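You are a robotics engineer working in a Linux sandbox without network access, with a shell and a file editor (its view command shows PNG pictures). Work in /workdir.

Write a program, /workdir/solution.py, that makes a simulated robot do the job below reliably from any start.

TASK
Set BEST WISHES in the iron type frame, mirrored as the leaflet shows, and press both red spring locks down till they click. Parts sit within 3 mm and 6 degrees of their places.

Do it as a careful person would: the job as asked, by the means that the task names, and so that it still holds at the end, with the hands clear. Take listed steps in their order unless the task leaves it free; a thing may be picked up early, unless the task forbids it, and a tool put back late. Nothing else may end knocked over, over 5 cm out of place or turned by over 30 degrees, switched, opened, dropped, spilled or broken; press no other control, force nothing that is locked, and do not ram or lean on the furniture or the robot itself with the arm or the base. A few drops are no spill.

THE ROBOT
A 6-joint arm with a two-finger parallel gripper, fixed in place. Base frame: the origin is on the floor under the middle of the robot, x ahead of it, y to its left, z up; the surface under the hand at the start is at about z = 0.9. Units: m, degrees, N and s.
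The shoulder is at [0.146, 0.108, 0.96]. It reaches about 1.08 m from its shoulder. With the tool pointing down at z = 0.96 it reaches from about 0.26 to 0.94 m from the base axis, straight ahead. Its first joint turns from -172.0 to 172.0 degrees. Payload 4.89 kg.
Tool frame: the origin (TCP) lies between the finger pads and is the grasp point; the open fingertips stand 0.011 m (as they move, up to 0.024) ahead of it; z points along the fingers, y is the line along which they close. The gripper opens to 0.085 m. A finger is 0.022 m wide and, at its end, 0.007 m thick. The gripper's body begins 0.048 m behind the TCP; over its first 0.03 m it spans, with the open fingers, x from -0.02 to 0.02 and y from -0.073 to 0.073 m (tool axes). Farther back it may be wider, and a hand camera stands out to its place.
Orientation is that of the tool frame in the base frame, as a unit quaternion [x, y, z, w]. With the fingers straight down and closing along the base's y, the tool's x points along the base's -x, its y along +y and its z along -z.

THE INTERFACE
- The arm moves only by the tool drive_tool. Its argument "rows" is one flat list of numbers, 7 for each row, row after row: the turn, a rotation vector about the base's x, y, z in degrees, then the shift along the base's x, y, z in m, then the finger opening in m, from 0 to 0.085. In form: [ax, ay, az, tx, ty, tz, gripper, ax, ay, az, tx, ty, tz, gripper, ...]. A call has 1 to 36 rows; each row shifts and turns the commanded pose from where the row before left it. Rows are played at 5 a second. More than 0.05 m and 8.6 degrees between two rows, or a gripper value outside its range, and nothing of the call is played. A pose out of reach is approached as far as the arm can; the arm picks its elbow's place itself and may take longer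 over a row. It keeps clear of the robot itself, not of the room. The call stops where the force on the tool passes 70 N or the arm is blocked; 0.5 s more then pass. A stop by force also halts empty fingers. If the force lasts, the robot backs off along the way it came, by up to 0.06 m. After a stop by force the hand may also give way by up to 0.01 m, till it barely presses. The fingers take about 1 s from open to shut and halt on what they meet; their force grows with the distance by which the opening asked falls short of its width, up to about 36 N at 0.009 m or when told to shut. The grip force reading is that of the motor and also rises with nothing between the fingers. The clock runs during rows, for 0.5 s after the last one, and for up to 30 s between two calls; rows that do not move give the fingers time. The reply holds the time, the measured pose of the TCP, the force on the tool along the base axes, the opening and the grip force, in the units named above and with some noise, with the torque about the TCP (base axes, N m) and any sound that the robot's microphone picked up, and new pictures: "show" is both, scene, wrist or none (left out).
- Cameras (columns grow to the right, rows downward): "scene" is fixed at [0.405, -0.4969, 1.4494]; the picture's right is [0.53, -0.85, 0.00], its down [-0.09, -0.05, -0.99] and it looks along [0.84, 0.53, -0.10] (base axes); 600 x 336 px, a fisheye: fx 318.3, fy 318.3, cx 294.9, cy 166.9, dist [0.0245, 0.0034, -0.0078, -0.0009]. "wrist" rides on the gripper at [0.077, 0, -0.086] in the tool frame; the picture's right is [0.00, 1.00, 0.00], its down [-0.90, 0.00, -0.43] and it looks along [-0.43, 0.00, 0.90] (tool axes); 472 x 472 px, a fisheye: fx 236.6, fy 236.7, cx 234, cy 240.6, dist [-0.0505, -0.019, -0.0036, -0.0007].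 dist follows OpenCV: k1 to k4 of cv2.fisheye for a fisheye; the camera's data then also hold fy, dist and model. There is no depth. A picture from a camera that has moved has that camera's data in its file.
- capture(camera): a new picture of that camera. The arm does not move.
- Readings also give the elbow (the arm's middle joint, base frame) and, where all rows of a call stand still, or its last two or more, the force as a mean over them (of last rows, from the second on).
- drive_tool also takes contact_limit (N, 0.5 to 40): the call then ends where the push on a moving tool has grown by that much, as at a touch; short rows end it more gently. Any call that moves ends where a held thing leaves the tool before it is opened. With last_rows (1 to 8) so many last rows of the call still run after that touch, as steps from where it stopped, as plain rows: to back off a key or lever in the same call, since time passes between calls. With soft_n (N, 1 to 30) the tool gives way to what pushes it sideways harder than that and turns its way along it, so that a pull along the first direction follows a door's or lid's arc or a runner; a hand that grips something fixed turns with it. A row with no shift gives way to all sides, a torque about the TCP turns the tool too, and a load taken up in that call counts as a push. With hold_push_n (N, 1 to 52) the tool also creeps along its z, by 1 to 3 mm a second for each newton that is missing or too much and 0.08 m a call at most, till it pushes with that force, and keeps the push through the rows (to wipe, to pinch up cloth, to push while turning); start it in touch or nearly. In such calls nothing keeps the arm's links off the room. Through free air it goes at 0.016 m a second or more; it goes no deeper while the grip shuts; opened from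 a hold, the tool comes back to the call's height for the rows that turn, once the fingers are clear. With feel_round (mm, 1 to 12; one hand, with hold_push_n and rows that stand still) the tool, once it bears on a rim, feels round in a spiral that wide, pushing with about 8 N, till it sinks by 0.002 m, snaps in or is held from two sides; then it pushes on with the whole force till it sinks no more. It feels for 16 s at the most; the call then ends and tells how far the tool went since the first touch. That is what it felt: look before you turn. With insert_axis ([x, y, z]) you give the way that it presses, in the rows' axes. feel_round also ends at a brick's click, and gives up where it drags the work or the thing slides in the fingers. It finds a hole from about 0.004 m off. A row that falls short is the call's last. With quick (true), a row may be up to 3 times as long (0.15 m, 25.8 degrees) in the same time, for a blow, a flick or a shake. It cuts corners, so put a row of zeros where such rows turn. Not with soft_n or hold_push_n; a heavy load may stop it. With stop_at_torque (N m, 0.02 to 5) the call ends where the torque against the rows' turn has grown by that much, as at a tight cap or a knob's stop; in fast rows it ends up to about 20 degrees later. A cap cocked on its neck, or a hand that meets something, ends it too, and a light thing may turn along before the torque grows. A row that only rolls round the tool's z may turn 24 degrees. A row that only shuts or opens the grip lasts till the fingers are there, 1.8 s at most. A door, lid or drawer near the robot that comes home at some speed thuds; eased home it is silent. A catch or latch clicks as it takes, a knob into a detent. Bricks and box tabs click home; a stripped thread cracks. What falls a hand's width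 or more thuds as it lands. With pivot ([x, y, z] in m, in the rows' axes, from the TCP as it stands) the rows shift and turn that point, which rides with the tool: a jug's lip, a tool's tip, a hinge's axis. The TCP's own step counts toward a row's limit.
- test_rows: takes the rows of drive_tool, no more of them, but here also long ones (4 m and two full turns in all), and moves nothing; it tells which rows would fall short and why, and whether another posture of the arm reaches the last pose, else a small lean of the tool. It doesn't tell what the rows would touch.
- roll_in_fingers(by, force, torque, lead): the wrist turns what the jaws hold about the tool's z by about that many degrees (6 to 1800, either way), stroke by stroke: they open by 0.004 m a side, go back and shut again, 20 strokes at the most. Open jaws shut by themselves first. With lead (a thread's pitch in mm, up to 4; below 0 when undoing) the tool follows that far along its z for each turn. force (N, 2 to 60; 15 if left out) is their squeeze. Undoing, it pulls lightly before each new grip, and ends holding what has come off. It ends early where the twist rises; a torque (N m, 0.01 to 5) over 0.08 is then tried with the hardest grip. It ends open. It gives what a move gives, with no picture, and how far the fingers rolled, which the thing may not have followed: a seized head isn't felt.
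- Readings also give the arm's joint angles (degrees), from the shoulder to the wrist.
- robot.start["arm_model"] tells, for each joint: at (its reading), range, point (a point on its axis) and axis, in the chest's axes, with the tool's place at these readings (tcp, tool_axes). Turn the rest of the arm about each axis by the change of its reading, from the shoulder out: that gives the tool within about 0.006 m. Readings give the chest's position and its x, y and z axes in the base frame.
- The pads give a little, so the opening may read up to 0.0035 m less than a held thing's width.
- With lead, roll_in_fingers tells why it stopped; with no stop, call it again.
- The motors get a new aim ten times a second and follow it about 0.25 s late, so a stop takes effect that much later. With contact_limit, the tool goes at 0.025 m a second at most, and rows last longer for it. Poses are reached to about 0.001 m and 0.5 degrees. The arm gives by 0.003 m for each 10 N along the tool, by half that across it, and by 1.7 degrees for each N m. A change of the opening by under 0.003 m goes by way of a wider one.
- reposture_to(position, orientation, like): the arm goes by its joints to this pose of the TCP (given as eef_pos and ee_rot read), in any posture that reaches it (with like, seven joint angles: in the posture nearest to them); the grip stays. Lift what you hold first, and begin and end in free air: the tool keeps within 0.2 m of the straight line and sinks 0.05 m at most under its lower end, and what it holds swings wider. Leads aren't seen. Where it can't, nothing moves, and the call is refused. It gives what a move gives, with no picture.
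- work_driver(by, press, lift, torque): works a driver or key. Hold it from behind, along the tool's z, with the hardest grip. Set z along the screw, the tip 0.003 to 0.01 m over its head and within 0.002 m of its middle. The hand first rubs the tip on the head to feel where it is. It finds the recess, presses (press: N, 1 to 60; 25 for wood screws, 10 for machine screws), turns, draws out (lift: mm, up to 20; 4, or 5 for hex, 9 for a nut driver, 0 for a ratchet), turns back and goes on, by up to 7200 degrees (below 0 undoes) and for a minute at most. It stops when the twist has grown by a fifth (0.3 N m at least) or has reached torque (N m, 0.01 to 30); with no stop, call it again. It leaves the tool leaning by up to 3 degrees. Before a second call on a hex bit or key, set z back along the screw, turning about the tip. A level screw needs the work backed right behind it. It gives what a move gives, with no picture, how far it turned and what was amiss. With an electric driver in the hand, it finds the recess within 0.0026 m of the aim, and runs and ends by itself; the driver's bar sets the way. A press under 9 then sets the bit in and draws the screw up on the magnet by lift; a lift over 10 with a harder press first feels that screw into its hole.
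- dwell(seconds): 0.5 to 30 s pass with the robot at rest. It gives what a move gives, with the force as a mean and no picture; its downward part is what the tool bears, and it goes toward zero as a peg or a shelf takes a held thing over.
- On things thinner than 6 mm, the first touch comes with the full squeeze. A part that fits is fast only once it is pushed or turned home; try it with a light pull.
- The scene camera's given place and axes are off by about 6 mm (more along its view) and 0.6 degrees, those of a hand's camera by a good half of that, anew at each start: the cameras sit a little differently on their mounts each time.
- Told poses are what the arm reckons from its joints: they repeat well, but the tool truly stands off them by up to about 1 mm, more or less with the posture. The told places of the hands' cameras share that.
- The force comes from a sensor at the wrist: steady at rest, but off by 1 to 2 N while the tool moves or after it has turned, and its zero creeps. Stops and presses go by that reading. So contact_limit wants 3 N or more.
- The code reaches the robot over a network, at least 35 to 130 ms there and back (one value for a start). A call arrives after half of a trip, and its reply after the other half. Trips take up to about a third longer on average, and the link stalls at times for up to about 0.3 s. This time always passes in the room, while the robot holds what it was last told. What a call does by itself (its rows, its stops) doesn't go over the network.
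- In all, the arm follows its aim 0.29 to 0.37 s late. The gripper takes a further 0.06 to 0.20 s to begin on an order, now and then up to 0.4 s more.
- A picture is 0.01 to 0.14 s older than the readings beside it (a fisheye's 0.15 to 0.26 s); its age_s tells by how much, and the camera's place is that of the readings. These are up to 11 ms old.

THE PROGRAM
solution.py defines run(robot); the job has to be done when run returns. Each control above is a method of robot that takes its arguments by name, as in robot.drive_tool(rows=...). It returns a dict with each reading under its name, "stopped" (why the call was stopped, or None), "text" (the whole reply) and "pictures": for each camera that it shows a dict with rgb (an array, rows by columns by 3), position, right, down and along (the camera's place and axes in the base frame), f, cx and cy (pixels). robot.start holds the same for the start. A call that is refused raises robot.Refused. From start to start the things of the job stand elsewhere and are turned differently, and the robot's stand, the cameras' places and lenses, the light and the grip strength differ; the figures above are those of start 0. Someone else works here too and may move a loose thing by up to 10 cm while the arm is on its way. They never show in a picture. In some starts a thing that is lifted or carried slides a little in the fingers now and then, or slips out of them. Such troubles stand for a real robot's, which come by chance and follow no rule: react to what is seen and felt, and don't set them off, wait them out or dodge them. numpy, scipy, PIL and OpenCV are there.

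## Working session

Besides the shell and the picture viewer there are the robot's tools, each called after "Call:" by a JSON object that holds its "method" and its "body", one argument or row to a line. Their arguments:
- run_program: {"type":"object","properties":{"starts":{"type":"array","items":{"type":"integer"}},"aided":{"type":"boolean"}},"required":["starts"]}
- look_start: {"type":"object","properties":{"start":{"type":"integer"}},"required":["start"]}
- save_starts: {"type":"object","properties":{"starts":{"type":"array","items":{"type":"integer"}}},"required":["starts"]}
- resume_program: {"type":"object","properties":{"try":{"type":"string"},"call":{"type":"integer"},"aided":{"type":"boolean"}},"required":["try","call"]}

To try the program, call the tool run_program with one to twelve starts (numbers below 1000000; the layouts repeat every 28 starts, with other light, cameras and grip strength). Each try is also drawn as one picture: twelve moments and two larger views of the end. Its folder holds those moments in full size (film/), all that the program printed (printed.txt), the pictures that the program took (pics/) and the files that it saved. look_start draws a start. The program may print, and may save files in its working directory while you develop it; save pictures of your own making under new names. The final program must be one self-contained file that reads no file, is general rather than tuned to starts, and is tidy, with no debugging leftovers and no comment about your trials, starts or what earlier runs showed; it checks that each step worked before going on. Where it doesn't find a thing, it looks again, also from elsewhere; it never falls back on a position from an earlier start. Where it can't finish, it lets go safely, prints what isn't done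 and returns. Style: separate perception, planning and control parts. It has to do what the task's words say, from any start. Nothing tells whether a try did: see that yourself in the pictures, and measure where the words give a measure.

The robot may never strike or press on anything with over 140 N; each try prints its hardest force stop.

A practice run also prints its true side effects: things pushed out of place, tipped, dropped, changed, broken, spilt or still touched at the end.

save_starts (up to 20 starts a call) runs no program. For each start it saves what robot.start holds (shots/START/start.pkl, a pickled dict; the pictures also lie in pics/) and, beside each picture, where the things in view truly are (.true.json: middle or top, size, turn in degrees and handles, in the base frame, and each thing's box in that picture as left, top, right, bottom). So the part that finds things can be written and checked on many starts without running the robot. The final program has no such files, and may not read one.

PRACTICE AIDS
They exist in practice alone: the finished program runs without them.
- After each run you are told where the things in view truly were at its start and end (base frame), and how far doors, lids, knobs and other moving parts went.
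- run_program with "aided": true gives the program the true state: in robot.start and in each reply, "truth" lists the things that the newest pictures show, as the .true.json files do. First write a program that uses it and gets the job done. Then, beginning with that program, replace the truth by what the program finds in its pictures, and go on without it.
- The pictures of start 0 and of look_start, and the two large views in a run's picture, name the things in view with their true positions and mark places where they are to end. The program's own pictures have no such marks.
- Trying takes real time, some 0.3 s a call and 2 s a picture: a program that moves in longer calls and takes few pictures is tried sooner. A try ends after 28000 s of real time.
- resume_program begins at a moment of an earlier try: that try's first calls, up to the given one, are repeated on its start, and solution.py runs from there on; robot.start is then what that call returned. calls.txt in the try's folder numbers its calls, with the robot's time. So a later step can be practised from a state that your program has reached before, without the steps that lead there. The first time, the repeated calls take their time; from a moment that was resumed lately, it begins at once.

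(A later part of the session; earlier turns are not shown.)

```bash
cd /workdir && cat src/e_kinematics.py src/f_plan.py
```

```text
# ----------------------------------------------------------------------------
# Planning
# ----------------------------------------------------------------------------

def hand_rotation(heading, lean=0.0):
    """Fingers down and the camera looking along the heading; a lean tips the fingers that way."""
    return turn(UP * heading) @ turn((0, 180 - lean, 0))


def heading_of(pose):
    return wrap(bearing(pose.R[:, 1]) - 90)


def camera_at(position, heading, lean=0.0):
    """The tool pose that brings the wrist camera to a position."""
    rotation = hand_rotation(heading, lean)
    return Pose(rotation, position - rotation @ CAMERA)


def in_sight(tool, point):
    """Whether the wrist camera sees a point well, past the fingers."""
    ray = unit(tool.inverse()(point) - CAMERA)
    return ray @ CAMERA_AXIS > 0.64 and ray[0] > -0.66 * ray[2]


class Kinematics:
    """The arm's joints, to tell which tool poses it can take."""

    MARGINS = np.array([5, 5, 14, 5, 40, 4])

    def __init__(self, start):
        model = start["arm_model"]
        joints = [i for i, axis in enumerate(model["axis"]) if np.any(axis)]
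        chest = np.array(start["chest position"])
        self.axes = unit(np.array(model["axis"])[joints])
        self.points = 1000 * (np.array(model["point"])[joints] + chest)
        self.readings = np.array(model["at"])[joints]
        self.ranges = np.array(model["range"])[joints]
        self.tool = Pose(tool_pose(start).R, 1000 * (np.array(model["tcp"]) + chest))

    def forward(self, angles):
        """The tool pose, its Jacobian and the places of the joints."""
        link, axes, points = Pose(), [], []
        for axis, point, angle in zip(self.axes, self.points, angles - self.readings):
            axes.append(link.R @ axis)
            points.append(link(point))
            rotation = turn(axis * angle)
            link = link * Pose(rotation, point - rotation @ point)
        tool = link * self.tool
        return tool, np.c_[np.cross(axes, tool.t - np.array(points)) / 1000, axes].T, np.array(points)

    def swing(self, position):
        """Roughly the first joint's angle with the hand over a position."""
        def angle(point):
            arm = (point - self.points[0])[:2]
            offset = (self.tool.t - self.points[0]) @ self.axes[1]
            return bearing(arm) - np.degrees(np.arcsin(np.clip(offset / np.linalg.norm(arm), -1, 1)))
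        return self.readings[0] + wrap(angle(position) - angle(self.tool.t))

    def solve(self, pose):
        """The places of the joints with the tool at a pose; None if the arm cannot take it."""
        angles = self.readings.copy()
        angles[0] = self.swing(pose.t)
        angles[5] = wrap(angles[0] - heading_of(pose))
        for _ in range(25):
            tool, jacobian, joints = self.forward(angles)
            error = np.r_[(pose.t - tool.t) / 1000, cv2.Rodrigues(pose.R @ tool.R.T)[0].ravel()]
            if abs(error).max() < 3e-4:
                inside = (angles > self.ranges[:, 0] + self.MARGINS) & (angles < self.ranges[:, 1] - self.MARGINS)
                return joints if inside.all() else None
            step = np.linalg.solve(jacobian.T @ jacobian + 1e-5 * np.eye(6), jacobian.T @ error)
            angles += np.degrees(step) * min(1, 0.35 / abs(step).max())
        return None

    def path(self, start, end, stride):
        """Poses from start to end, turning the way round that the last joint can follow."""
        first, last = (self.swing(p.t) + wrap(heading_of(p) - self.swing(p.t)) for p in (start, end))
        tilted = turn(UP * -first) @ start.R
        tilt = turn_vector(turn(UP * -last) @ end.R @ tilted.T)
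        count = max(np.linalg.norm(end.t - start.t) / stride, (abs(last - first) + np.linalg.norm(tilt)) / 8)
        return [Pose(turn(UP * (first + k * (last - first))) @ turn(k * tilt) @ tilted,
                     start.t + k * (end.t - start.t)) for k in np.linspace(0, 1, int(count) + 2)[1:]]


def layout():
    """The parts in the leaflet's order, each with its pose in the frame."""
    slots, ends = [Part(BAR, Pose.level((0, 0, PLATE[2] + BAR.size[2])))], []
    for side, text in zip((1, -1), ROWS):
        x, y = -POCKET[0], side * (POCKET[1] + BAR.size[1] / 2) / 2
        for kind in (LETTERS[name] for name in reversed(text)):
            slots.append(Part(kind, Pose.level((x + kind.size[0] / 2, y, PLATE[2] + kind.size[2]))))
            x += kind.size[0]
        ends.append(Part(LOCK, Pose.level(((x + POCKET[0]) / 2, y, PLATE[2] + LOCK.size[2]))))
    return slots + ends


def in_one_row(first, second):
    return first.pose.t[1] == second.pose.t[1]


def zigzag(xs, ys):
    return [(x, y) for row, y in enumerate(ys) for x in xs[::-1 if row % 2 else 1]]


def box_distance(points, box):
    """How far the nearest of some points is from a box; below zero inside it."""
    pose, low, high = box
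    local = pose.inverse()(points)
    outside = np.maximum(low - local, local - high)
    return float((np.linalg.norm(np.maximum(outside, 0), axis=1) + np.minimum(outside.max(1), 0)).min())


@functools.cache
def hand_points(opening):
    return np.vstack([box_points(low, high, 4 if high[2] > 0 else 14) for low, high in hand_boxes(opening)])


class Bench:
    """What is known of the work place: the table's height, the frame, the leaflet and the parts."""

    def __init__(self):
        self.table = 900.0
        self.frame = None
        self.origin = None      # where the frame was first found; the work area lies round that
        self.leaflet = None
        self.slots = layout()
        self.loose = []
        self.seated = []        # with their poses in the frame
        self.ruled_out = []     # places where a supposed block did not bear a closer look

    @property
    def safe_height(self):
        return max([self.table + HEADROOM] + [p.centre[2] + p.reach(UP) + 7 for p in self.loose])

    def tall_gap(self, points):
        """The room between some points and the leaflet, or what stands behind and beside it."""
        if self.leaflet is None:
            return np.inf
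        (width, length, lean), (right, back) = LEAFLET, WORK_AREA[1]
        boxes = [(self.leaflet * Pose(turn((-lean, 0, 0))), (-width / 2 - 3, -3, -80), (width / 2 + 3, 150, length)),
                 (self.origin, (right + 90, 130, -100), (2000, 2000, 300)),
                 (self.origin, (-2000, back + 35, -100), (2000, 2000, 2000))]
        return min(box_distance(points, box) for box in boxes)

    def screens(self, eye, point):
        """Whether something tall hides a point, or what is close round it, from an eye."""
        return self.tall_gap(np.linspace(point, eye, 24)) < min(10, self.tall_gap(point[None]) - 1)

    def low_obstacles(self, ignore):
        boxes = [(self.frame, (-PLATE[0], -PLATE[1], 0), PLATE),
                 (self.origin, (WORK_AREA[1][0] + 10, -2000, 0), (2000, 2000, 20))]
        for axis, side in itertools.product((0, 1), (-1, 1)):
            low, high = [-CHASE[0], -CHASE[1], 0], [*CHASE, RIM]
            low[axis], high[axis] = sorted((side * POCKET[axis], side * CHASE[axis]))
            boxes.append((self.frame, low, high))
        others = [p for p in self.loose if ignore is None or apart(p.centre, ignore.centre) > 1]
        return boxes + [part.box for part in others + [slot.within(self.frame) for slot in self.seated]]

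    def clearance(self, tool, opening, ignore=None):
        """The room between the hand at a pose and everything else."""
        points = tool(hand_points(round(opening)))
        low = points[points[:, 2] < self.safe_height + 17]
        gaps = [self.tall_gap(points) - 3]
        if len(low):
            behind_tips = (tool.t - low) @ tool.R[:, 2] > 25
            gaps.append(np.min(low[:, 2] - self.table - np.where(behind_tips, TRAY_RIM, -5)))
            gaps += [box_distance(low, box) for box in self.low_obstacles(ignore)]
        return min(gaps)

    def closing_room(self, grasp):
        """The room between all that the fingers sweep as they close and everything else."""
        tip, half = fingertip_reach(grasp.width), grasp.opening / 2
        points = grasp.tool(box_points((-FINGER / 2, -half, tip - 20), (FINGER / 2, half, tip), 3))
        return min(box_distance(points, box) for box in self.low_obstacles(grasp.part))

    def is_laid_out(self, points):
        """Whether points lie on the bare strip in front of the frame, between the trays."""
        places = self.origin.inverse()(points)[:, :2]
        return bool(np.all((places > FRONT_STRIP[0]) & (places < FRONT_STRIP[1])))

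    def crowding(self, part, ignore):
        """How hemmed in a part would be on that strip, or near to the table's edge; infinite if it does not fit."""
        points = part.pose(box_points(*part.box[1:], 8))
        gaps = np.array([box_distance(points, box) for box in self.low_obstacles(ignore)])
        if not self.is_laid_out(points) or gaps.min() < 6:
            return np.inf
        return np.maximum(45 - gaps, 0).sum() - self.origin.inverse()(part.centre)[1] / 4

    def could_be_loose(self, point):
        """Whether a find lies in the work area, and is neither print on the leaflet nor set already."""
        place = self.origin.inverse()(point)[:2]
        return (np.all((place > WORK_AREA[0]) & (place < WORK_AREA[1])) and self.tall_gap(point[None]) > 2
                and not any(np.all(abs(self.frame.inverse()(point) - slot.centre) < (6, 6, 12)) for slot in self.seated))

    def accounts_for(self, point):
        """Whether whatever shows at a point needs no further look."""
        return (not self.could_be_loose(point) or any(apart(point, place) < 8 for place in self.ruled_out)
                or any(box_distance(point[None], part.box) < 3 for part in self.loose if part.is_certain))

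    def ground(self):
        """The boxes that a fallen part could rest on."""
        doubtful = [part.pose for part in self.loose if part.tumbles or not part.is_certain]
        return [box for box in self.low_obstacles(None) if box[0] not in doubtful]

    def lacks(self, kind):
        """How many parts of a kind are not accounted for; of each spare letter there is one."""
        return (max(1, sum(slot.kind is kind for slot in self.slots))
                - sum(slot.kind is kind for slot in self.seated) - sum(part.is_certain for part in self.stock(kind)))

    def at(self, point):
        return next((part for part in self.loose if apart(part.centre, point) < 11), None)

    def note(self, parts):
        """Take in new finds; they replace what was believed to be in their places, unless they are doubtful."""
        for part in (p for p in parts if self.could_be_loose(p.centre)):
            there = [p for p in self.loose if apart(p.centre, part.centre) < 11]
            if self.lacks(part.kind) < 1 and not any(p.kind is part.kind and p.is_certain for p in there):
                part.score = min(part.score, SURE)
            if part.is_certain or not any(p.is_certain for p in there):
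                self.loose = [part] + [p for p in self.loose if p not in there]

    def forget(self, part):
        self.loose = [p for p in self.loose if apart(p.centre, part.centre) > 1]

    def rule_out(self, part):
        self.forget(part)
        self.ruled_out.append(part.centre)

    def stock(self, kind):
        return [part for part in self.loose if part.kind is kind]

    def strays(self):
        """The loose parts that lie in or on the frame's pocket, from right to left."""
        places = [(self.frame.inverse()(part.centre), part) for part in self.loose if part.is_certain]
        return [part for (x, y, _), part in sorted(places, key=lambda pair: -pair[0][0])
                if abs(x) < CHASE[0] + 5 and abs(y) < CHASE[1] + 5]


class Grasp:
    """The fingers round a part: closing along a level direction, with their tips at a point."""

    def __init__(self, part, rotation, tips):
        self.part, self.width = part, 2 * part.reach(rotation[:, 1])
        self.opening = self.width + 11
        self.tool = Pose(rotation, part.centre + tips - rotation[:, 2] * fingertip_reach(self.width))
        self.hold = part.within(self.tool.inverse())


def backed_off(tool, height):
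    """The tool some height higher, on a line between the vertical and its own axis."""
    way = tool.R[:, 0] * tool.R[2, 0] + tool.R[:, 2] * (tool.R[2, 2] - 1)
    return tool.moved(way * height / way[2])


def tip_level(part, rotation, up, depth):
    """Where the fingertips stand along the up of a resting part, so that they miss the ground."""
    half = part.reach(up)
    return up * max(half - depth, FINGER / 2 * abs(rotation[:, 0] @ up) + 1.8 - half)


def setting_grasps(part):
    """Grasps of an upright part that leave its foot and its left side free for the frame."""
    overhang, depth = (0, 9) if part.kind is BAR else (FINGER / 2 + 1 - part.kind.size[0] / 2, 7)
    for twin in (part, part.moved(0, UP * 180))[:1 + part.kind.symmetric]:
        for heading in (twin.pose.yaw, twin.pose.yaw + 180):
            rotation = hand_rotation(heading)
            yield Grasp(twin, rotation, twin.pose.R[:, 0] * overhang + tip_level(twin, rotation, UP, depth))


def closing_axes(part, steepest):
    """The directions, up to some slope, along which the fingers can close on a part's faces."""
    return [side * axis for axis, size in zip(part.pose.R.T, part.kind.size) for side in (1, -1)
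            if abs(axis[2]) < np.sin(np.radians(steepest)) and size < 60]


def lifting_grasps(part, lean, skew=0):
    """Grasps that are only good for carrying; with a skew they hold a block by two of its edges."""
    skews, offsets = ({0}, (0, -22, 22, -44, 44)) if part.kind is BAR else ({skew, -skew}, (0, -6, 6))
    for axis, twist, offset, depth in itertools.product(
            closing_axes(part, 50), skews, offsets, (14, 10, 7) if part.is_slanted else [10]):
        along = towards(bearing(axis) - 90 + twist)
        rotation = turn(along * np.degrees(np.arcsin(axis[2]))) @ hand_rotation(bearing(along), lean)
        up = np.cross(along, rotation[:, 1])
        yield Grasp(part, rotation, along * (offset + 5 * np.tan(np.radians(lean))) + tip_level(part, rotation, up, depth))


def tumbling_grasps(part, lean, final_lean):
    """Grasps that bring a part a quarter turn nearer to standing if the hand's lean is changed.

    A bar that lies on its side can only get there by way of standing on its end."""
    for heading in (bearing(axis) - 90 for axis in closing_axes(part, 10)):
        rotation = hand_rotation(heading, lean)
        final_up = rotation @ hand_rotation(heading, final_lean)[2]
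        if (final_up - UP) @ part.pose.R[:, 2] > 0.5 or part.reach(final_up) > 50:
            yield Grasp(part, rotation, sum(tip_level(part, rotation, up, 52) for up in (UP, final_up)))


class Planner:
    """Chooses view points, grasps, places to put parts down and the ways between them."""

    LEANS = (0, -15, 15, -30, 28, -42, 40, -54)
    SKEWS = (0, 12, 24, 36, 45)
    TUMBLES = ((-50, 40), (40, -50), (-55, 35), (35, -55))

    def __init__(self, kinematics, bench):
        self.kinematics, self.bench = kinematics, bench
        self.obstructed = []    # tool poses that the hand could not get to

    def reaches(self, tool):
        """Whether the arm can take a pose, with its forearm and wrist off all tall things."""
        joints = self.kinematics.solve(tool)
        if joints is None:
            return False
        elbow, *wrist = joints[2:5]
        return self.bench.tall_gap(np.r_[np.linspace(elbow, wrist[0], 8), np.linspace(*wrist, 3)]) > 65

    def free(self, tool, opening, room):
        return self.bench.clearance(tool, opening) > room and self.reaches(tool)

    def lookout(self, target, eye, heading):
        """A tool pose with the target in sight, and the camera as near to an eye point as can be."""
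        inward = unit((self.kinematics.points[0] - eye) * [1, 1, 0])
        aside = unit((target - self.bench.leaflet((0, 120, 0))) * [1, 1, 0])
        swings = (0, 30, -30, 60, -60, 90, -90, 120, -120, 150, -150, 180)
        for pull in (0, 25, 50, 80, 120, 170, 240):
            eyes = [eye + pull * inward + dodge * aside for dodge in range(0, 200, 20)]
            clear = next((e for e in eyes if not self.bench.screens(e, target)), eyes[0])
            for lean, swing in itertools.product((0, -20, 20, -40), swings):
                tool = camera_at(clear, heading + swing, lean)
                if in_sight(tool, target) and self.free(tool, 85, 8):
                    return tool
        return None

    def route(self, start, goal, opening, load):
        """Waypoints up to a safe height, across and down, with a detour if that is needed."""
        def raised(tool):
            lowest = tool(hand_points(round(opening)))[:, 2].min()
            if load:
                held = load.within(tool)
                lowest = min(lowest, held.centre[2] - held.reach(UP))
            return tool.moved(UP * max(0, self.bench.safe_height - lowest))

        def passable(waypoints):
            poses = [p for a, b in itertools.pairwise(waypoints) for p in self.kinematics.path(a, b, 40)]
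            return all(self.free(pose, opening, 2) for pose in poses[:-1])

        ends = first, last = raised(start), raised(goal)
        courses = [[first.t, last.t]]
        if origin := self.bench.origin:
            back = [end.t - origin.R[:, 1] * max(0, origin.inverse()(end.t)[1]) for end in ends]
            hub = origin((0, -60, 120))
            courses += [back, [hub, hub], [back[0], hub, hub, back[1]]]
        stances = [end.R for end in ends], [hand_rotation(heading_of(end)) for end in ends]
        detours = [[raised(Pose(stance[2 * k // len(course)], point)) for k, point in enumerate(course)]
                   for course, stance in itertools.product(courses, stances)]
        detour = next((d for d in [[]] + detours[1:] if passable([first, *d, last])), detours[-1])
        return [first, *detour, last, goal]

    def room(self, tool, opening, part):
        """The hand's clearance on its way in to a tool pose; below zero if it cannot go there."""
        if any(np.linalg.norm(tool.t - other.t) < 3 and np.trace(tool.R.T @ other.R) > 2.95
               for other in self.obstructed):
            return -1.0
        gap = np.inf
        for height in (0, 8, 30):
            gap = min(gap, self.bench.clearance(backed_off(tool, height), opening, part))
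            if gap < 0 or height != 8 and not self.reaches(backed_off(tool, 1.5 * height)):
                return -1.0
        return gap

    def best_grasp(self, grasps, hand, least):
        """The grasp with the most room, up to plenty, and then with the least turn of the hand."""
        costs = []
        for grasp in grasps:
            grasp.opening = grasp.width + (11 if least > 1 else 6)
            room = self.room(grasp.tool, grasp.opening, grasp.part)
            if room > least and (room := min(room, self.bench.closing_room(grasp))) > least:
                costs.append((abs(wrap(heading_of(grasp.tool) - heading_of(hand))) / 90 - min(room, 6), grasp))
        return min(costs, key=lambda pair: pair[0])[1] if costs else None

    def is_handy(self, part, original):
        """Whether a part could be gripped for its next step if it were moved from its original place."""
        if part.is_slanted:
            grasps = lifting_grasps(part, 0)
        elif part.tumbles:
            grasps = (grasp for family, _ in self.ways_to_tumble(part) for grasp in family)
        else:
            grasps = setting_grasps(part)
        return any(self.room(grasp.tool, grasp.opening, original) > 2 for grasp in grasps)

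    def rest_for(self, hold, lean, hand):
        """The tool pose that stands a held part on a bare spot in front of the frame."""
        bench, original, costs = self.bench, hold.within(hand), []
        for heading in bench.origin.yaw + np.arange(0, 360, 45):
            stance = Pose(hand_rotation(heading, lean))
            held = hold.within(stance)
            for spot in bench.origin(lattice(range(-80, 81, 20), range(-200, -100, 16), [0])):
                tool = stance.moved(spot + UP * held.reach(UP) - held.centre)
                cost = bench.crowding(hold.within(tool), original) + abs(wrap(heading - heading_of(hand))) / 30
                costs += [(cost, tool)] * bool(np.isfinite(cost))
        tools = [tool for _, tool in sorted(costs, key=lambda pair: pair[0])[:120]]
        for choosy, tool in itertools.product((True, False), tools):
            if self.room(tool, 45, original) > 4 and (not choosy or self.is_handy(hold.within(tool), original)):
                return tool
        return None

    def ways_to_tumble(self, part):
        return ((tumbling_grasps(part, lean, final_lean), final_lean) for lean, final_lean in self.TUMBLES)

    def ways_to_move(self, part):
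        """Families of grasps, the most useful first, each with the hand's lean for putting down."""
        if part.tumbles in (1, 2) and part.kind is not BAR and (part.score > READ or self.bench.is_laid_out(part.centre[None])):
            yield from self.ways_to_tumble(part)
        for skew, lean in itertools.product(self.SKEWS, self.LEANS):
            yield lifting_grasps(part, lean, skew), lean
            if not (skew or lean or part.tumbles):
                yield setting_grasps(part), 0

    def first_way(self, ways, hand, least):
        """The first grasp that there is room for, and the tool pose for putting its part down."""
        for grasps, final_lean in ways:
            grasp = self.best_grasp(grasps, hand, least)
            if grasp and (rest := self.rest_for(grasp.hold, final_lean, grasp.tool)):
                return grasp, rest
        return None, None

    def transfer(self, parts, slot, hand):
        """A grasp of one of the parts, and where to put that down; None there stands for the slot."""
        for least in (2.0, 0.3):
            for part in (p for p in parts if slot and not p.tumbles):
                grasps = [g for g in setting_grasps(part)
                          if self.reaches(self.bench.frame * slot.pose * g.hold.pose.inverse())]
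                if grasp := self.best_grasp(grasps, hand, least):
                    return grasp, None
            grasp, rest = self.first_way(itertools.chain(*map(self.ways_to_move, parts)), hand, least)
            if grasp:
                break
        return grasp, rest
```

```bash
cd /workdir && cat src/g_arm.py src/h_job.py
```

```text
# ----------------------------------------------------------------------------
# Control
# ----------------------------------------------------------------------------

class Slip(Exception):
    """The held part has left the fingers."""


class Bump(Exception):
    """The robot stopped in what should have been free air."""


class Failure(Exception):
    """The job cannot be taken any further."""


def retried(step):
    """Take a step, and take it anew if the hand bumps into something."""
    for _ in range(2):
        with contextlib.suppress(Bump):
            return step()
    return step()


class Arm:
    """Moves of the tool in the base frame, and what the robot tells of them."""

    def __init__(self, robot):
        self.robot, self.reply = robot, robot.start
        self.kinematics = Kinematics(robot.start)
        self.opening = 85.0
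        self.load = None        # the held part, in the tool's axes
        self.lost = None        # a part that has slipped out, where it was last held
        self.clicks = 0

    @property
    def pose(self):
        return tool_pose(self.reply)

    @property
    def width(self):
        return 1000 * self.reply["grip_width"]

    def play(self, steps, **options):
        """Play (turn, shift) steps; tells whether the robot stopped on the way."""
        rows = [[*spin, *np.divide(shift, 1000), self.opening / 1000] for spin, shift in steps]
        for first in range(0, len(rows), 36):
            self.reply = self.robot.drive_tool(rows=np.ravel(rows[first:first + 36]).tolist(), **options)
            self.clicks += any(word in str(self.reply.get("heard")) for word in ("snap", "click"))
            stop = self.reply["stopped"]
            if self.load and (self.width < min(self.load.kind.size) - 4 or "left the tool" in str(stop)):
                self.lost, self.load = self.load.within(self.pose), None
                raise Slip
            if stop:
                return True
        return False

    def follow(self, poses, stride, rest=0, **options):
        track = [self.pose]
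        for pose in poses:
            if np.linalg.norm(pose.t - track[-1].t) > 0.05 or np.trace(pose.R.T @ track[-1].R) < 2.99999:
                track += self.kinematics.path(track[-1], pose, stride)
        steps = [(turn_vector(b.R @ a.R.T), b.t - a.t) for a, b in itertools.pairwise(track)]
        return self.play(steps + [STILL] * rest, **options)

    def move(self, *poses, rest=0):
        if self.follow(poses, 40, rest):
            why = self.reply["stopped"]
            self.play([((0, 0, 0), UP * 10)])
            raise Bump(why)

    def shift(self, shift, rest=0):
        self.move(self.pose.moved(shift), rest=rest)

    def feel(self, goal, force, stride=2.0):
        """Move gently to a pose; tells whether the tool met something."""
        return self.follow([goal], stride, contact_limit=force)

    def steer(self, goal, across):
        """Settle at a pose, most exactly along one direction."""
        for _ in range(5):
            error = goal.t - self.pose.t
            if (abs(error @ across) < 0.38 and np.linalg.norm(error[:2]) < 1.0
                    and abs(wrap(goal.yaw - self.pose.yaw)) < 0.6):
                return
            self.move(goal, rest=1)

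    def grip(self, opening):
        self.opening = min(opening, 85.0)
        self.play([STILL])

    def release(self, opening):
        self.load = None
        self.grip(opening)

    def capture(self):
        return {**self.reply, **self.robot.capture(camera="wrist")}


class Scout:
    """Takes the camera round and keeps the bench up to date."""

    OVERVIEWS = ((520, -150, -30), (520, 100, 10), (450, -380, -60), (680, -100, -30),
                 (400, -50, -20), (600, 250, 20), (620, -350, -45))
    CALIBRATION = ((-70, 0, 210, 0), (-30, 70, 190, 0), (30, -60, 200, 90), (-60, -70, 170, 90),
                   (70, 20, 190, 180), (10, 75, 180, 270), (-60, -60, 170, 20))

    def __init__(self, arm, bench, planner):
        self.arm, self.bench, self.planner = arm, bench, planner
        self.mount = View(arm.reply).mount

    def look(self):
        return View(self.arm.capture(), self.mount, self.bench.screens)

    def travel(self, goal, rest=0):
        arm = self.arm
        arm.move(*self.planner.route(arm.pose, goal, max(arm.opening, arm.width), arm.load), rest=rest)

    def view_from(self, tool):
        self.travel(tool, rest=2)
        return self.look()

    def views_of(self, target, offsets, heading):
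        """Views of a point with the camera offset from it: ahead, to the left and up."""
        tools = [self.planner.lookout(target, target + turn(UP * heading) @ offset, heading) for offset in offsets]
        return [self.view_from(tool) for tool in tools if tool]

    def find_frame(self):
        """Look about till the frame is in sight, and make sure of it from straight above."""
        bench, empty = self.bench, not self.bench.seated
        overviews = [Pose(hand_rotation(heading), (x, y, bench.table + 320)) for x, y, heading in self.OVERVIEWS]
        if bench.frame:
            overviews.insert(0, camera_at(bench.frame((-40, 0, 240)), bench.frame.yaw))
        views = (self.view_from(tool) for tool in overviews)
        for view in itertools.chain([] if bench.frame else [self.look()], views):
            guess, score = search_frame(view, bench.table, empty)
            above = camera_at(guess((-50, 0, 220)), guess.yaw)
            if score > 0.78 and self.planner.reaches(above):
                view = self.view_from(above)
                guess, score = search_frame(view, bench.table, empty)
                frame = score > 0.75 and fit_frame(view, guess, (12, 6, 3, 2))
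                if frame:
                    bench.frame = Pose.level((*frame.t[:2], bench.table), frame.yaw)
                    return
        raise Failure("the frame is nowhere in sight")

    def view_frame(self, tool):
        """A view from a tool pose given in the frame's axes; the frame's pose is refreshed from it."""
        bench = self.bench
        for _ in range(3):
            view = self.view_from(bench.frame * tool)
            frame = fit_frame(view, bench.frame)
            if frame and apart(frame.t, bench.frame.t) < 4:
                bench.frame = Pose.level((*frame.t[:2], bench.table), frame.yaw)
                break
            self.find_frame()
        return view

    def gauge_table(self):
        """Touch the floor of the frame's pocket with the fingertips."""
        arm, bench = self.arm, self.bench
        floor = Pose(hand_rotation(bench.frame.yaw), bench.frame((0, 0, PLATE[2] + fingertip_reach(0))))
        arm.opening = 0
        self.travel(floor.moved(UP * 25), rest=2)
        if arm.feel(floor.moved(-UP * 7), 4) and arm.pose.t[2] < floor.t[2] + 7:
            bench.table += arm.pose.t[2] - floor.t[2]
            bench.frame.t[2] = bench.table
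        arm.shift(UP * 40)
        arm.opening = 85

    def calibrate(self):
        """Find how the camera sits on the hand; gives the views taken for it."""
        bench = self.bench
        for _ in range(3):
            self.find_frame()
            bench.origin = bench.frame
            bench.leaflet = bench.origin * Pose.level((0, 155, 0))
            self.gauge_table()
            tools = [camera_at(bench.frame(place), bench.frame.yaw + heading) for *place, heading in self.CALIBRATION]
            views = [self.view_from(tool) for tool in tools if self.planner.reaches(tool)]
            if all(fit_frame(view, bench.frame, (12, 4, 2)) for view in (views[0], views[-1])):
                mount, frame, residual = calibrate(views, bench.frame)
                if residual < 0.35:
                    self.mount, bench.frame, bench.origin = mount, frame, frame
                    return views
        raise Failure("the views of the frame do not agree")

    def survey(self, spots):
        """Look down on spots of the work area."""
        origin = self.bench.origin
        return [view for x, y in spots for view in self.views_of(origin((x, y, 0)), [(-45, 0, 200)], origin.yaw + 90)]

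    def take_stock(self, views):
        """Survey the work area; where a kind is short of standing parts, look for fallen ones."""
        bench = self.bench
        views = views + self.survey(zigzag((-240, -70, 110, 290), (-165, -65, 35, 125)))
        bench.leaflet = find_leaflet(views, bench.origin)
        views += self.survey(((-310, 200), (-280, 240), (290, 240), (350, 200)))
        bench.note(find_parts(views, bench.table))
        self.settle_doubts(bench.loose)
        for kind in dict.fromkeys(slot.kind for slot in bench.slots):
            for _ in range(bench.lacks(kind)):
                self.seek_fallen(views, kind, bench.origin.t, 480)

    def settle_doubts(self, parts):
        for part in [part for part in parts if not part.is_certain]:
            if part in self.bench.loose:
                self.examine(part, heading_of(self.arm.pose))

    def search(self, views, kind, centre, reach):
        """Find one more part of a kind in some views, standing if possible."""
        bench, lacking = self.bench, self.bench.lacks(kind)
        finds = find_parts(views, bench.table, *((centre, reach) if reach < 200 else ()))
        bench.note(part for part in finds if part.is_certain or part.kind is kind)
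        self.settle_doubts(bench.stock(kind))
        if bench.lacks(kind) >= max(lacking, 1):
            self.seek_fallen(views, kind, centre, reach)

    def search_round(self, kind, centre):
        """Look for a part that has left its place."""
        self.arm.opening = 85
        centre = np.r_[centre[:2], self.bench.table]
        offsets = ((-110, -70, 190), (-110, 70, 190), (-20, 0, 200), (40, 70, 190), (40, -70, 190))
        self.search(self.views_of(centre, offsets, heading_of(self.arm.pose)), kind, centre, 170)

    def search_all(self, kind, attempt):
        """Look everywhere for a kind of part, from other places at each attempt."""
        self.arm.opening = 85
        shift = (0, 45, -35)[attempt % 3]
        views = self.survey(zigzag(np.arange(-300, 400, 135) + shift, np.arange(-190, 240, 105) + shift / 2))
        if attempt:
            self.bench.ruled_out.clear()
        self.search(views, kind, self.bench.origin.t, 480)

    def seek_fallen(self, views, kind, centre, reach):
        """Follow up the best signs of a fallen part, till one of the kind is found."""
        bench = self.bench
        boxes = find_fallen(views, kind, bench.frame, centre, reach, bench.ground(), bench.accounts_for)
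        for box in itertools.islice((box for box in boxes if not bench.accounts_for(box.t)), 3):
            part = self.examine(identify([], box, kind), heading_of(self.arm.pose))
            if part and part.kind is kind:
                return

    def examine(self, part, heading):
        """Look closely at a part and its neighbours; gives what is found in its place."""
        bench = self.bench
        self.arm.opening = 60
        views = self.views_of(part.centre, ((-35, 30, 175), (-77, 0, 145)), heading)
        bench.forget(part)
        bench.note(find_parts(views, bench.table, part.centre, 60))
        found = bench.at(part.centre)
        if part.tumbles or found and not (part.is_certain and found.is_certain):
            return self.examine_all_round(part if part.tumbles else found, views)
        return found

    def examine_all_round(self, lead, views):
        """Look at a part from four more sides, to make sure of it and to see how it lies."""
        bench, standing = self.bench, self.bench.at(lead.centre)
        self.arm.opening = 85
        swing, side = self.arm.kinematics.swing(lead.centre), lead.pose.R[:, abs(lead.pose.R[2]).argmin()]
        for heading in sorted(bearing(side) + np.arange(0, 360, 90), key=lambda h: wrap(h - swing)):
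            views = views + self.views_of(lead.centre, [(-125, 0, 130)], heading)
        bench.forget(standing or lead)
        box, fit = fit_box(views, lead.kind, lead.centre, bench.table, bench.ground())
        part = identify(views, box, lead.kind, [kind for kind in LETTERS.values() if bench.lacks(kind) > 0])
        is_read = part.score > READ and fit > 0.6
        if standing and (standing.is_certain and not (is_read and part.tumbles) or is_read and not part.tumbles):
            part = standing
        elif not (is_read or fit > 0.68 and part.kind.lettered) or not bench.could_be_loose(part.centre):
            bench.rule_out(lead)
            return None
        bench.note([part])
        return part


class Compositor:
    """Does the job: fetches each part, seats it in the frame and presses the locks."""

    HOVER = 30.0        # a part's height over its seat where it clears all else in the frame
    NUDGES = ((0, 0), (0, 0.6), (0, -0.6), (-0.6, 0), (0, 1.2), (0, -1.2))

    def __init__(self, robot):
        self.arm, self.bench = Arm(robot), Bench()
        self.planner = Planner(self.arm.kinematics, self.bench)
        self.scout = Scout(self.arm, self.bench, self.planner)
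        self.slots = self.bench.slots
        self.kinds = {slot.kind for slot in self.slots}
        self.locked = []
        self.flaws = []     # slots that look wrong, in rows that are locked already
        self.searches = collections.Counter()

    def work(self):
        retried(lambda: self.scout.take_stock(self.scout.calibrate()))
        self.fill(self.slots[:-2])
        for _ in range(3):
            self.fill(self.slots)
            for lock in self.slots[-2:]:
                retried(functools.partial(self.press, lock))
            if retried(self.proof) and len(self.locked) == 2:
                return

    def fill(self, slots):
        """Keep working on the first empty slot till a part is seen to sit in each."""
        tries = collections.Counter()
        while True:
            slot = next((s for s in slots if s not in self.bench.seated), None)
            tries[slot] += 1
            if tries[slot] > 20:
                raise Failure("a part would not go into its place")
            with contextlib.suppress(Slip, Bump):
                if slot:
                    self.advance(slot)
                elif self.proof():
                    return

    def advance(self, slot):
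        """Take the next step towards filling a slot; what has gone wrong is seen to first."""
        arm, bench = self.arm, self.bench
        stock = bench.stock(slot.kind) or [p for p in bench.loose if p.tumbles and p.kind in self.kinds]
        if arm.load:
            self.put_aside()
        elif arm.lost:
            lost, arm.lost = arm.lost, None
            arm.shift(UP * 25)
            self.scout.search_round(lost.kind, lost.centre)
        elif strays := bench.strays():
            self.fetch(strays[:1], slot if len(strays) == 1 and strays[0] in stock else None)
        elif stock:
            self.fetch(sorted(stock, key=lambda p: (not p.is_certain, p.tumbles, -p.score)), slot)
        elif self.searches[slot.kind] < 3:
            self.scout.search_all(slot.kind, self.searches[slot.kind])
            self.searches[slot.kind] += 1
        else:
            raise Failure(f"no {slot.kind.name} is to be found")

    def fetch(self, parts, slot):
        """Take one of some parts a step further: into the slot, or to where it is easy to grip."""
        arm, planner = self.arm, self.planner
        grasp, _ = planner.transfer(parts, slot, arm.pose)
        believed = grasp.part if grasp else parts[0]
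        part = self.scout.examine(believed, heading_of(grasp.tool if grasp else arm.pose))
        if part is None and believed.is_certain:
            self.scout.search_round(believed.kind, believed.centre)
        if part is None or part.kind is not believed.kind or not part.tumbles and apart(part.centre, believed.centre) > 5:
            return
        grasp, rest = planner.transfer([part], slot, arm.pose)
        if grasp is None:
            raise Failure(f"the {part.kind.name} cannot be gripped where it is")
        if not self.pick(grasp):
            planner.obstructed.append(grasp.tool)
            part.score = min(part.score, SURE)
        elif part.kind is BAR and arm.width > BAR.size[1:].mean():
            self.roll_over()
        elif rest:
            self.put_down(rest)
        elif abs(arm.width - grasp.width) < 2.8:
            self.seat(slot)

    def pick(self, grasp):
        """Close the fingers on a part and lift it; tells whether that has worked."""
        arm, part = self.arm, grasp.part
        arm.opening = grasp.opening
        self.scout.travel(backed_off(grasp.tool, 16), rest=1)
        if arm.feel(grasp.tool, 6, stride=4):
            if arm.pose.t[2] > grasp.tool.t[2] + 2.5:
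                arm.move(backed_off(arm.pose, 30))
                return False
            arm.shift(UP)
        arm.grip(0)
        if min(part.kind.size) - 2.8 < arm.width < grasp.width + 3.8:
            offset = part.within(arm.pose.inverse()).centre - grasp.hold.centre
            arm.load = grasp.hold.moved(offset * [1, 0, 1])
            self.bench.forget(part)
        else:
            arm.grip(grasp.opening)
        arm.move(backed_off(arm.pose, 25))
        return arm.load is not None

    def put_down(self, tool):
        """Set the held part down by touch; gives it as it then rests."""
        arm = self.arm
        self.scout.travel(tool.moved(UP * 12), rest=1)
        if arm.feel(tool.moved(-UP * 4), 3.5):
            arm.shift(UP * 0.5)
        part = arm.load.within(tool)
        self.bench.note([part])
        arm.release(arm.width + 10)
        arm.move(backed_off(arm.pose, 30))
        return part

    def put_aside(self):
        """Put the held part down in front of the frame, the way that it is held."""
        arm = self.arm
        lean = np.degrees(np.arcsin(arm.pose.R[:, 2] @ towards(heading_of(arm.pose))))
        rest = self.planner.rest_for(arm.load, lean, arm.pose)
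        if rest is None:
            raise Failure("there is no room to put a part down")
        return self.put_down(rest)

    def roll_over(self):
        """Turn a held bar that lay on its side: stand it on its end, and lay it down by its other faces."""
        arm, planner = self.arm, self.planner
        if arm.load.reach(np.eye(3)[1]) < BAR.size[1:].mean() / 2:
            arm.load = part_at(BAR, arm.load.pose.R @ turn((90, 0, 0)), arm.load.centre)
        bar = self.put_aside()
        while bar.tumbles:
            grasp, rest = planner.first_way(planner.ways_to_tumble(bar), arm.pose, 2.0)
            if grasp is None or not self.pick(grasp):
                return
            bar = self.put_down(rest)

    def over(self, slot, shift):
        """The tool pose that has the held part at its seat, shifted along the frame's axes."""
        return self.bench.frame * slot.pose.moved(shift) * self.arm.load.pose.inverse()

    def height_over(self, slot):
        return self.arm.pose.t[2] - self.over(slot, (0, 0, 0)).t[2]

    def seat(self, slot):
        arm, bench = self.arm, self.bench
        hold = self.over(slot, (0, 0, self.HOVER))
        offset = bench.frame.inverse() * Pose(hold.R, np.r_[(bench.frame.t - 25 * hold.R[:, 0])[:2], hold.t[2]])
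        self.scout.view_frame(offset)
        clicks = arm.clicks
        if not self.lower_into(slot):
            self.put_aside()
            return
        if slot.kind.lettered:
            self.pack(slot)
        arm.feel(arm.pose.moved(-UP * (self.height_over(slot) + 1)), 4)
        arm.release(slot.kind.size[1] + 4)
        arm.shift(UP * 40, rest=2)
        bench.seated.append(slot)
        if arm.clicks > clicks and slot.kind is LOCK:
            self.locked.append(slot)
        if not self.sits(slot, [self.scout.look()]):
            self.proof()

    def lower_into(self, slot):
        """Feel the held part into the pocket, to just over its floor; a letter off its neighbour."""
        arm = self.arm
        gap, lip = 4.0 * slot.kind.lettered, 12 if slot.kind is BAR else 17
        for dx, dy in self.NUDGES:
            arm.move(self.over(slot, (gap + dx, dy, self.HOVER)), rest=1)
            if not arm.feel(self.over(slot, (gap + dx, dy, lip)), 6, stride=4):
                arm.steer(self.over(slot, (gap + dx, dy, lip)), self.bench.frame.R[:, 1])
                if arm.feel(arm.pose.moved(-UP * (self.height_over(slot) - 2.5)), 6) and self.height_over(slot) < 6:
                    arm.shift(UP * 2)
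                    return True
                if self.height_over(slot) < 6:
                    return True
            elif slot.kind is LOCK:
                self.close_up(slot)
            else:
                gap = min(gap + 4, 12) * slot.kind.lettered
            arm.shift(UP * (self.HOVER - self.height_over(slot)))
        return False

    def pack(self, slot):
        """Push the held letter to the left, against the letters before it."""
        arm, left = self.arm, -self.bench.frame.R[:, 0]
        for force in (3.5, 6):
            short = (self.over(slot, (0, 0, 0)).t - arm.pose.t) @ left
            if short > 1.0:
                arm.feel(arm.pose.moved(left * (short + 1.5)), force, stride=1)

    def close_up(self, slot):
        """Push a row together with the held lock, just over the rim, to make room for that."""
        arm = self.arm
        arm.move(self.over(slot, (7, 0, self.HOVER)))
        if not arm.feel(self.over(slot, (7, 0, 12.5)), 6):
            arm.feel(self.over(slot, (-1.5, 0, 12.5)), 3.5, stride=1)
            arm.shift(self.bench.frame.R[:, 0] * 2)

    def is_fast(self, slot):
        return any(in_one_row(slot, lock) for lock in self.locked)

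    def sits(self, slot, views):
        """Whether views show the right part in a slot; till its lock clicks, a row may have gaps."""
        due = slot.within(self.bench.frame)
        seen = fit_part(views, fit_part(views, due, SLIDING, blur=1), SLIDING)
        x, y, _ = (seen.centre - due.centre) @ self.bench.frame.R
        return (seen.score > READ and -3 < x < (3 if self.is_fast(slot) else 5) and abs(y) < 3
                and abs(wrap(seen.pose.yaw - due.pose.yaw)) < 6)

    def proof(self):
        """Look the work over. A part that is amiss counts as loose again, with all after it in its row."""
        bench = self.bench
        self.arm.opening = 85
        views = [self.scout.view_frame(camera_at(np.array([x, -40, 170]), 90)) for x in (45, -45)]
        hidden = self.slots[:1] if len(bench.seated) > 1 else []
        amiss = [slot for slot in bench.seated if slot not in hidden and not self.sits(slot, views)]
        self.flaws = [slot for slot in amiss if self.is_fast(slot)]
        amiss = [slot for slot in amiss if slot not in self.flaws]
        bench.seated = [slot for slot in bench.seated if not any(
            in_one_row(a, slot) and a.pose.t[0] <= slot.pose.t[0] for a in amiss)]
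        if amiss:
            self.scout.search_round(amiss[0].kind, bench.frame(amiss[0].centre))
        return not amiss

    def press(self, slot):
        """Push a lock down with the shut fingertips, harder each time, till it clicks."""
        arm, bench = self.arm, self.bench
        arm.opening = 0
        for force in (12, 25, 40):
            if slot in self.locked:
                return
            self.scout.view_frame(camera_at(np.array([-50, 0, 175]), 0))
            home = Pose(hand_rotation(bench.frame.yaw), bench.frame(slot.pose.t + [6, 0, fingertip_reach(0)]))
            self.scout.travel(home.moved(UP * 14), rest=1)
            clicks = arm.clicks
            arm.feel(home.moved(-UP * force / 2), force, stride=1.5)
            arm.move(home.moved(UP * 14))
            if arm.clicks > clicks:
                self.locked.append(slot)

    def let_go(self):
        """End with nothing in the hand, and the hand clear of the work."""
        arm = self.arm
        for step in (lambda: arm.load and self.put_aside(), lambda: arm.release(max(arm.opening, arm.width + 6)),
                     lambda: arm.shift(UP * max(0, self.bench.table + 130 - arm.pose.t[2]))):
            try:
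                step()
            except (Slip, Bump, Failure, arm.robot.Refused) as trouble:
                print("While letting go:", repr(trouble))

    def report(self):
        undone = [f"set {slot.kind.name}" for slot in self.slots if slot not in self.bench.seated]
        undone += [f"set {slot.kind.name} true" for slot in self.flaws]
        undone += ["click a lock"] * (2 - len(self.locked))
        print("Not done: " + ", ".join(undone) if undone else "The type is set and both locks have clicked.")


def run(robot):
    compositor = Compositor(robot)
    try:
        compositor.work()
    except (Failure, Bump, Slip, robot.Refused) as trouble:
        print("Stopped:", repr(trouble))
    compositor.let_go()
    compositor.report()
```

```bash
cd /workdir && cat src/z_log.py src/x_plan.py tools/fall.py tools/tr.sh tools/ed.py tools/base.py
```

```text
import pickle as _pickle, traceback as _tb, time as _time
np.set_printoptions(suppress=True, precision=1, linewidth=200)
class _Logger:
    def __init__(s, robot): s._r = robot; s.start = robot.start; s.Refused = robot.Refused; s.log = []; s.notes = []; s.lines = []; s.job = None
    def __getattr__(s, name):
        def call(**kw):
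            cut = _inject(s, name, kw)
            r = getattr(s._r, name)(**kw)
            if cut: r['stopped'] = 'INJECTED: the held thing left the tool'
            s.log.append((name, kw, r))
            if r.get('heard') or (r.get('stopped') and ('contact_limit' not in kw or 'left' in r['stopped'])): _say('   !', r.get('heard'), str(r.get('stopped'))[:50], _fmt(tool_pose(r)))
            if name == 'capture' and s.job: s.notes.append((len(s.log), _state(s.job)))
            return r
        return call
_LOG = None
_PLAN = globals().get('_PLAN', {}); _RNG = np.random.default_rng(int(_time.time())); _DONE = collections.Counter()
def _inject(s, name, kw):
    load = s.job and s.job.arm.load
    if name != 'drive_tool' or not load or len(kw['rows']) < 7 * 6 or 'contact_limit' in kw: return False
    p, most, lo, hi = _PLAN.get(load.kind.name, _PLAN.get('any', (0, 0, 0, 0)))
    if _DONE[load.kind.name] >= most or _RNG.random() > p: return False
    _DONE[load.kind.name] += 1
    rows = np.reshape(kw['rows'], (-1, 7)); k = int(np.clip(_RNG.uniform(lo, hi) * len(rows), 1, len(rows) - 1))
    rows = np.vstack([rows[:k + 1], np.zeros((4, 7))]); rows[k:k + 2, 6] = (s.job.arm.width + 14) / 1000; rows[k + 2:, 6] = 0
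    kw['rows'] = rows.ravel().tolist(); return True
def _state(j):
    P = lambda p: p and (p.R, p.t)
    Q = lambda q: q and (q.kind.name, q.pose.R, q.pose.t, q.score)
    b = j.bench
    return dict(mount=j.scout.mount, load=Q(j.arm.load), table=b.table, frame=P(b.frame), origin=P(b.origin), leaflet=P(b.leaflet), loose=[Q(q) for q in b.loose], seated=[j.slots.index(q) for q in b.seated])
def _say(*a):
    t = next((r['time'] for _, _, r in _LOG.log[::-1] if r.get('time')), 0)
    _LOG.lines.append('c%d t%.0f ' % (len(_LOG.log), t or 0) + ' '.join(str(x) for x in a))
def _fmt(x):
    o = _LOG.job.bench.origin or Pose()
    if isinstance(x, Part):
        c = x.centre if x in _LOG.job.slots else o.inverse()(x.centre)
        return '%s%s%s %.2f' % (x.kind.name, '~' * x.tumbles, c, x.score)
    if isinstance(x, Grasp): return 'G(%s h%.0f l%.0f w%.0f)' % (_fmt(x.part), wrap(heading_of(x.tool) - o.yaw), np.degrees(np.arcsin(x.tool.R[:, 2] @ towards(heading_of(x.tool)))), x.width)
    if isinstance(x, Pose): return str(o.inverse()(x.t))
    if isinstance(x, Kind): return x.name
    if isinstance(x, (bool, np.bool_)) or x is None: return str(x)
    if isinstance(x, (float, np.floating)): return '%.1f' % x
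    return '.'
def _trace(cls, name, extra=None):
    f = getattr(cls, name)
    def g(self, *a, **k):
        t0 = _time.process_time()
        try: r = f(self, *a, **k)
        except Exception as e:
            _say(name, *map(_fmt, a), 'RAISED', repr(e)); raise
        dt = _time.process_time() - t0
        _say(name, *map(_fmt, a), '->', _fmt(r), extra(self, *a) if extra else '', 'cpu%.0f' % dt if dt > 3 else ''); return r
    setattr(cls, name, g)
def _seen(s, slot, views):
    due = slot.within(s.bench.frame); q = fit_part(views, fit_part(views, due, SLIDING, blur=1), SLIDING)
    return '%.2f %s %.1f' % (q.score, (s.bench.frame.R.T @ (q.centre - due.centre))[:2], wrap(q.pose.yaw - due.pose.yaw))
_stock = lambda s, *a: ' '.join(_fmt(p) for p in s.bench.loose if p.kind is a[0] or p.tumbles or p.score < SURE) and 0 or ' '.join(_fmt(p) for p in s.bench.loose if p.tumbles or p.score < SURE) + ' | ' + ''.join(sorted(p.kind.name[0] for p in s.bench.loose))
for _n in ('find_frame', 'examine'): _trace(Scout, _n)
_fb = fit_box; _FITS = []
def fit_box(*a):
    r = _fb(*a); _FITS.append(r[1]); return r
_trace(Scout, 'examine_all_round', lambda s, *a: 'fit %.2f' % _FITS[-1])
_trace(Scout, 'calibrate', lambda s: '%s table %.1f' % (s.mount, s.bench.table))
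for _n in ('take_stock', 'search_round', 'search_all'): _trace(Scout, _n, _stock)
_trace(Compositor, 'pick', lambda s, g: 'w%.1f' % s.arm.width)
for _n in ('put_down', 'put_aside', 'roll_over', 'press', 'close_up', 'proof'): _trace(Compositor, _n)
_trace(Compositor, 'lower_into', lambda s, slot: 'h%.1f' % s.height_over(slot))
_trace(Compositor, 'sits', _seen)
_trace(Compositor, 'pack', lambda s, slot: (s.arm.pose.t - s.over(slot, (0, 0, 0)).t) @ s.bench.frame.R)
_init = Compositor.__init__
def _new(self, robot): _init(self, robot); _LOG.job = self
Compositor.__init__ = _new
_run = run
def run(robot):
    global _LOG
    _LOG = _Logger(robot)
    try: _run(_LOG)
    except Exception: print(_tb.format_exc()[-700:])
    finally:
        _pickle.dump(dict(start=robot.start, log=_LOG.log, notes=_LOG.notes), open('log.pkl', 'wb'))
        open('trace.txt', 'w').write('\n'.join(_LOG.lines) + '\n')

_PLAN = {'any': (0.2, 1, 0.0, 0.9), 'lock': (0.5, 1, 0.0, 0.9), 'bar': (0.6, 1, 0.0, 0.9)}
import os; os.environ['OMP_NUM_THREADS']=os.environ['OPENBLAS_NUM_THREADS']='1'
import sys; sys.path.insert(0,'tools')
from cases import *
from drops import drops
import multiprocessing as mp
cv2.setNumThreads(1)
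def samples(runs):
    for run in runs:
        if run=='018':
            for d in drops():
                if d['tilt']>3: yield d['run']+':%d'%d['call'],d['kind'],d['c'],d['tilt'],d['b'],d['far'][:5],d['near'][-6:]
            continue
        for c,t,caps in cases(run):
            if (t.get('tilt') or 0)<3: continue
            D,b,pl,S,st=state(run,c+3); V=[View(r,st['mount'],b.screens) for r in caps]
            yield run[5:]+':%d'%c,KINDS[kname(t['name'])],1000*np.array(t['centre']),t.get('tilt'),b,V[:5],V[5:11]
import dev; FITS=[]; _f=dev.fit_box
def _g(*a):
    r=_f(*a); FITS.append(r); return r
dev.fit_box=_g
def one(i):
    FITS.clear()
    name,K,c0,tilt,b,far,near=SAMPLES[i]; t=time.time(); rng=np.random.default_rng(i)
    boxes=find_fallen(far,K,b.frame,c0+rng.normal(0,15,3),170,b.ground(),b.accounts_for); t1=time.time()-t
    boxes=[x for x in boxes if not b.accounts_for(x.t)]
    rank=next((k for k,x in enumerate(boxes) if np.linalg.norm(x.t-c0)<8),None)
    tr=[f for x,f in FITS if np.linalg.norm(x.t-c0)<5]; fa=[f for x,f in FITS if np.linalg.norm(x.t-c0)>14 and not b.accounts_for(x.t)]
    s='%s %s tilt %s rank %s/%d true %.2f false %.2f %.0fs'%(name,K.name,tilt,rank,len(boxes),max(tr,default=0),max(fa,default=0),t1)
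    if len(near)>=4:
        box,fit=fit_box(near,K,boxes[rank].t if rank is not None else c0,b.table,b.ground()); p=identify(near,box,K,[k for k in LETTERS.values() if b.lacks(k)>0])
        s+=' | fit %.2f %s read %.2f tilt %.0f err %s'%(fit,p.kind.name,p.score,np.degrees(np.arccos(np.clip(p.pose.R[2,2],-1,1))),(p.centre-c0).round(1))
    return s
if __name__=='__main__':
    SAMPLES=list(samples(sys.argv[1:]))
    with mp.Pool(2) as P:
        for l in P.imap(one,range(int(os.environ.get('FROM',0)),len(SAMPLES))): print(l,flush=True)
#!/bin/bash
# tr.sh run... : the unusual lines of traces
for r in "$@"; do echo "== $r"; python - "$r" <<'P'
import sys,re
for l in open(sys.argv[1]+'/trace.txt'):
    w=l.split()
    if w[2] in('find_frame','calibrate') and int(w[0][1:])<25: continue
    if w[2]=='sits' and '-> True' in l and float(l.split('True')[1].split()[0])>.8: continue
    if w[2]=='pack' and abs(float(l.split('None [')[-1].split()[0]) if 'None [' in l else 9)<1.5: continue
    if w[2]=='lower_into' and '-> True' in l and float(w[-1][1:] if w[-1][0]=='h' else 9)<3.5: continue
    if w[2]=='pick' and '-> True' in l and ' l0 ' in l and '~' not in l: continue
    if w[2]=='examine' and 'None' not in l and '~' not in l and 'RAISED' not in l and float(l.split(']')[-1].split()[0])>.86: continue
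    if w[2] in('press',) or w[2]=='proof' and 'True' in l: continue
    print(re.sub(r' +',' ',l.rstrip()).replace('[ ','[')[:170])
P
done
def sub(path, a, b):
    path='/workdir/src/'+path; s=open(path).read(); assert s.count(a)==1,(path,a[:80],s.count(a)); open(path,'w').write(s.replace(a,b))
def between(path, a, b, new):
    path='/workdir/src/'+path; s=open(path).read(); assert s.count(a)==1,(path,a,s.count(a)); i=s.index(a); j=s.index(b,i+1) if b else len(s); open(path,'w').write(s[:i]+new+s[j:])
import numpy as np, cv2, pickle
from scipy.spatial.transform import Rotation as Rot
def tool_R(yaw, lean=0.0):
    """yaw: heading the camera looks toward (deg); lean: tool z tipped toward that heading"""
    return (Rot.from_euler('z',yaw,degrees=True)*Rot.from_euler('y',180-lean,degrees=True)).as_matrix()
class Arm:
    def __init__(s,robot):
        s.r=robot; s.last=robot.start
        s.p=np.array(robot.start['eef_pos']); s.R=Rot.from_quat(robot.start['ee_rot']).as_matrix(); s.g=0.085
    def go(s,p,R=None,g=None,show=None,step=0.04,hold=0,**kw):
        R=s.R if R is None else R; g=s.g if g is None else g
        d=np.array(p)-s.p; rv=Rot.from_matrix(R@s.R.T).as_rotvec(degrees=True)
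        n=max(1,int(np.ceil(max(np.linalg.norm(d)/step,np.linalg.norm(rv)/8))))
        rows=[[*(rv/n),*(d/n),g]]*n+[[0,0,0,0,0,0,g]]*hold
        while rows:
            a=dict(kw)
            if len(rows)<=36 and show: a['show']=show
            s.last=s.r.drive_tool(rows=[float(x) for r in rows[:36] for x in r],**a); rows=rows[36:]
        s.p=np.array(p,float); s.R=R; s.g=g
        if s.last['stopped']:
            s.p=np.array(s.last['eef_pos']); s.R=Rot.from_quat(s.last['ee_rot']).as_matrix()
        print(np.round(p,4),s.last['text'].replace('\n',' | '))
        return s.last
    def cam_at(s,c,R,**kw):
        return s.go(np.array(c)-R@np.array([0.077,0,-0.086]),R,**kw)
```

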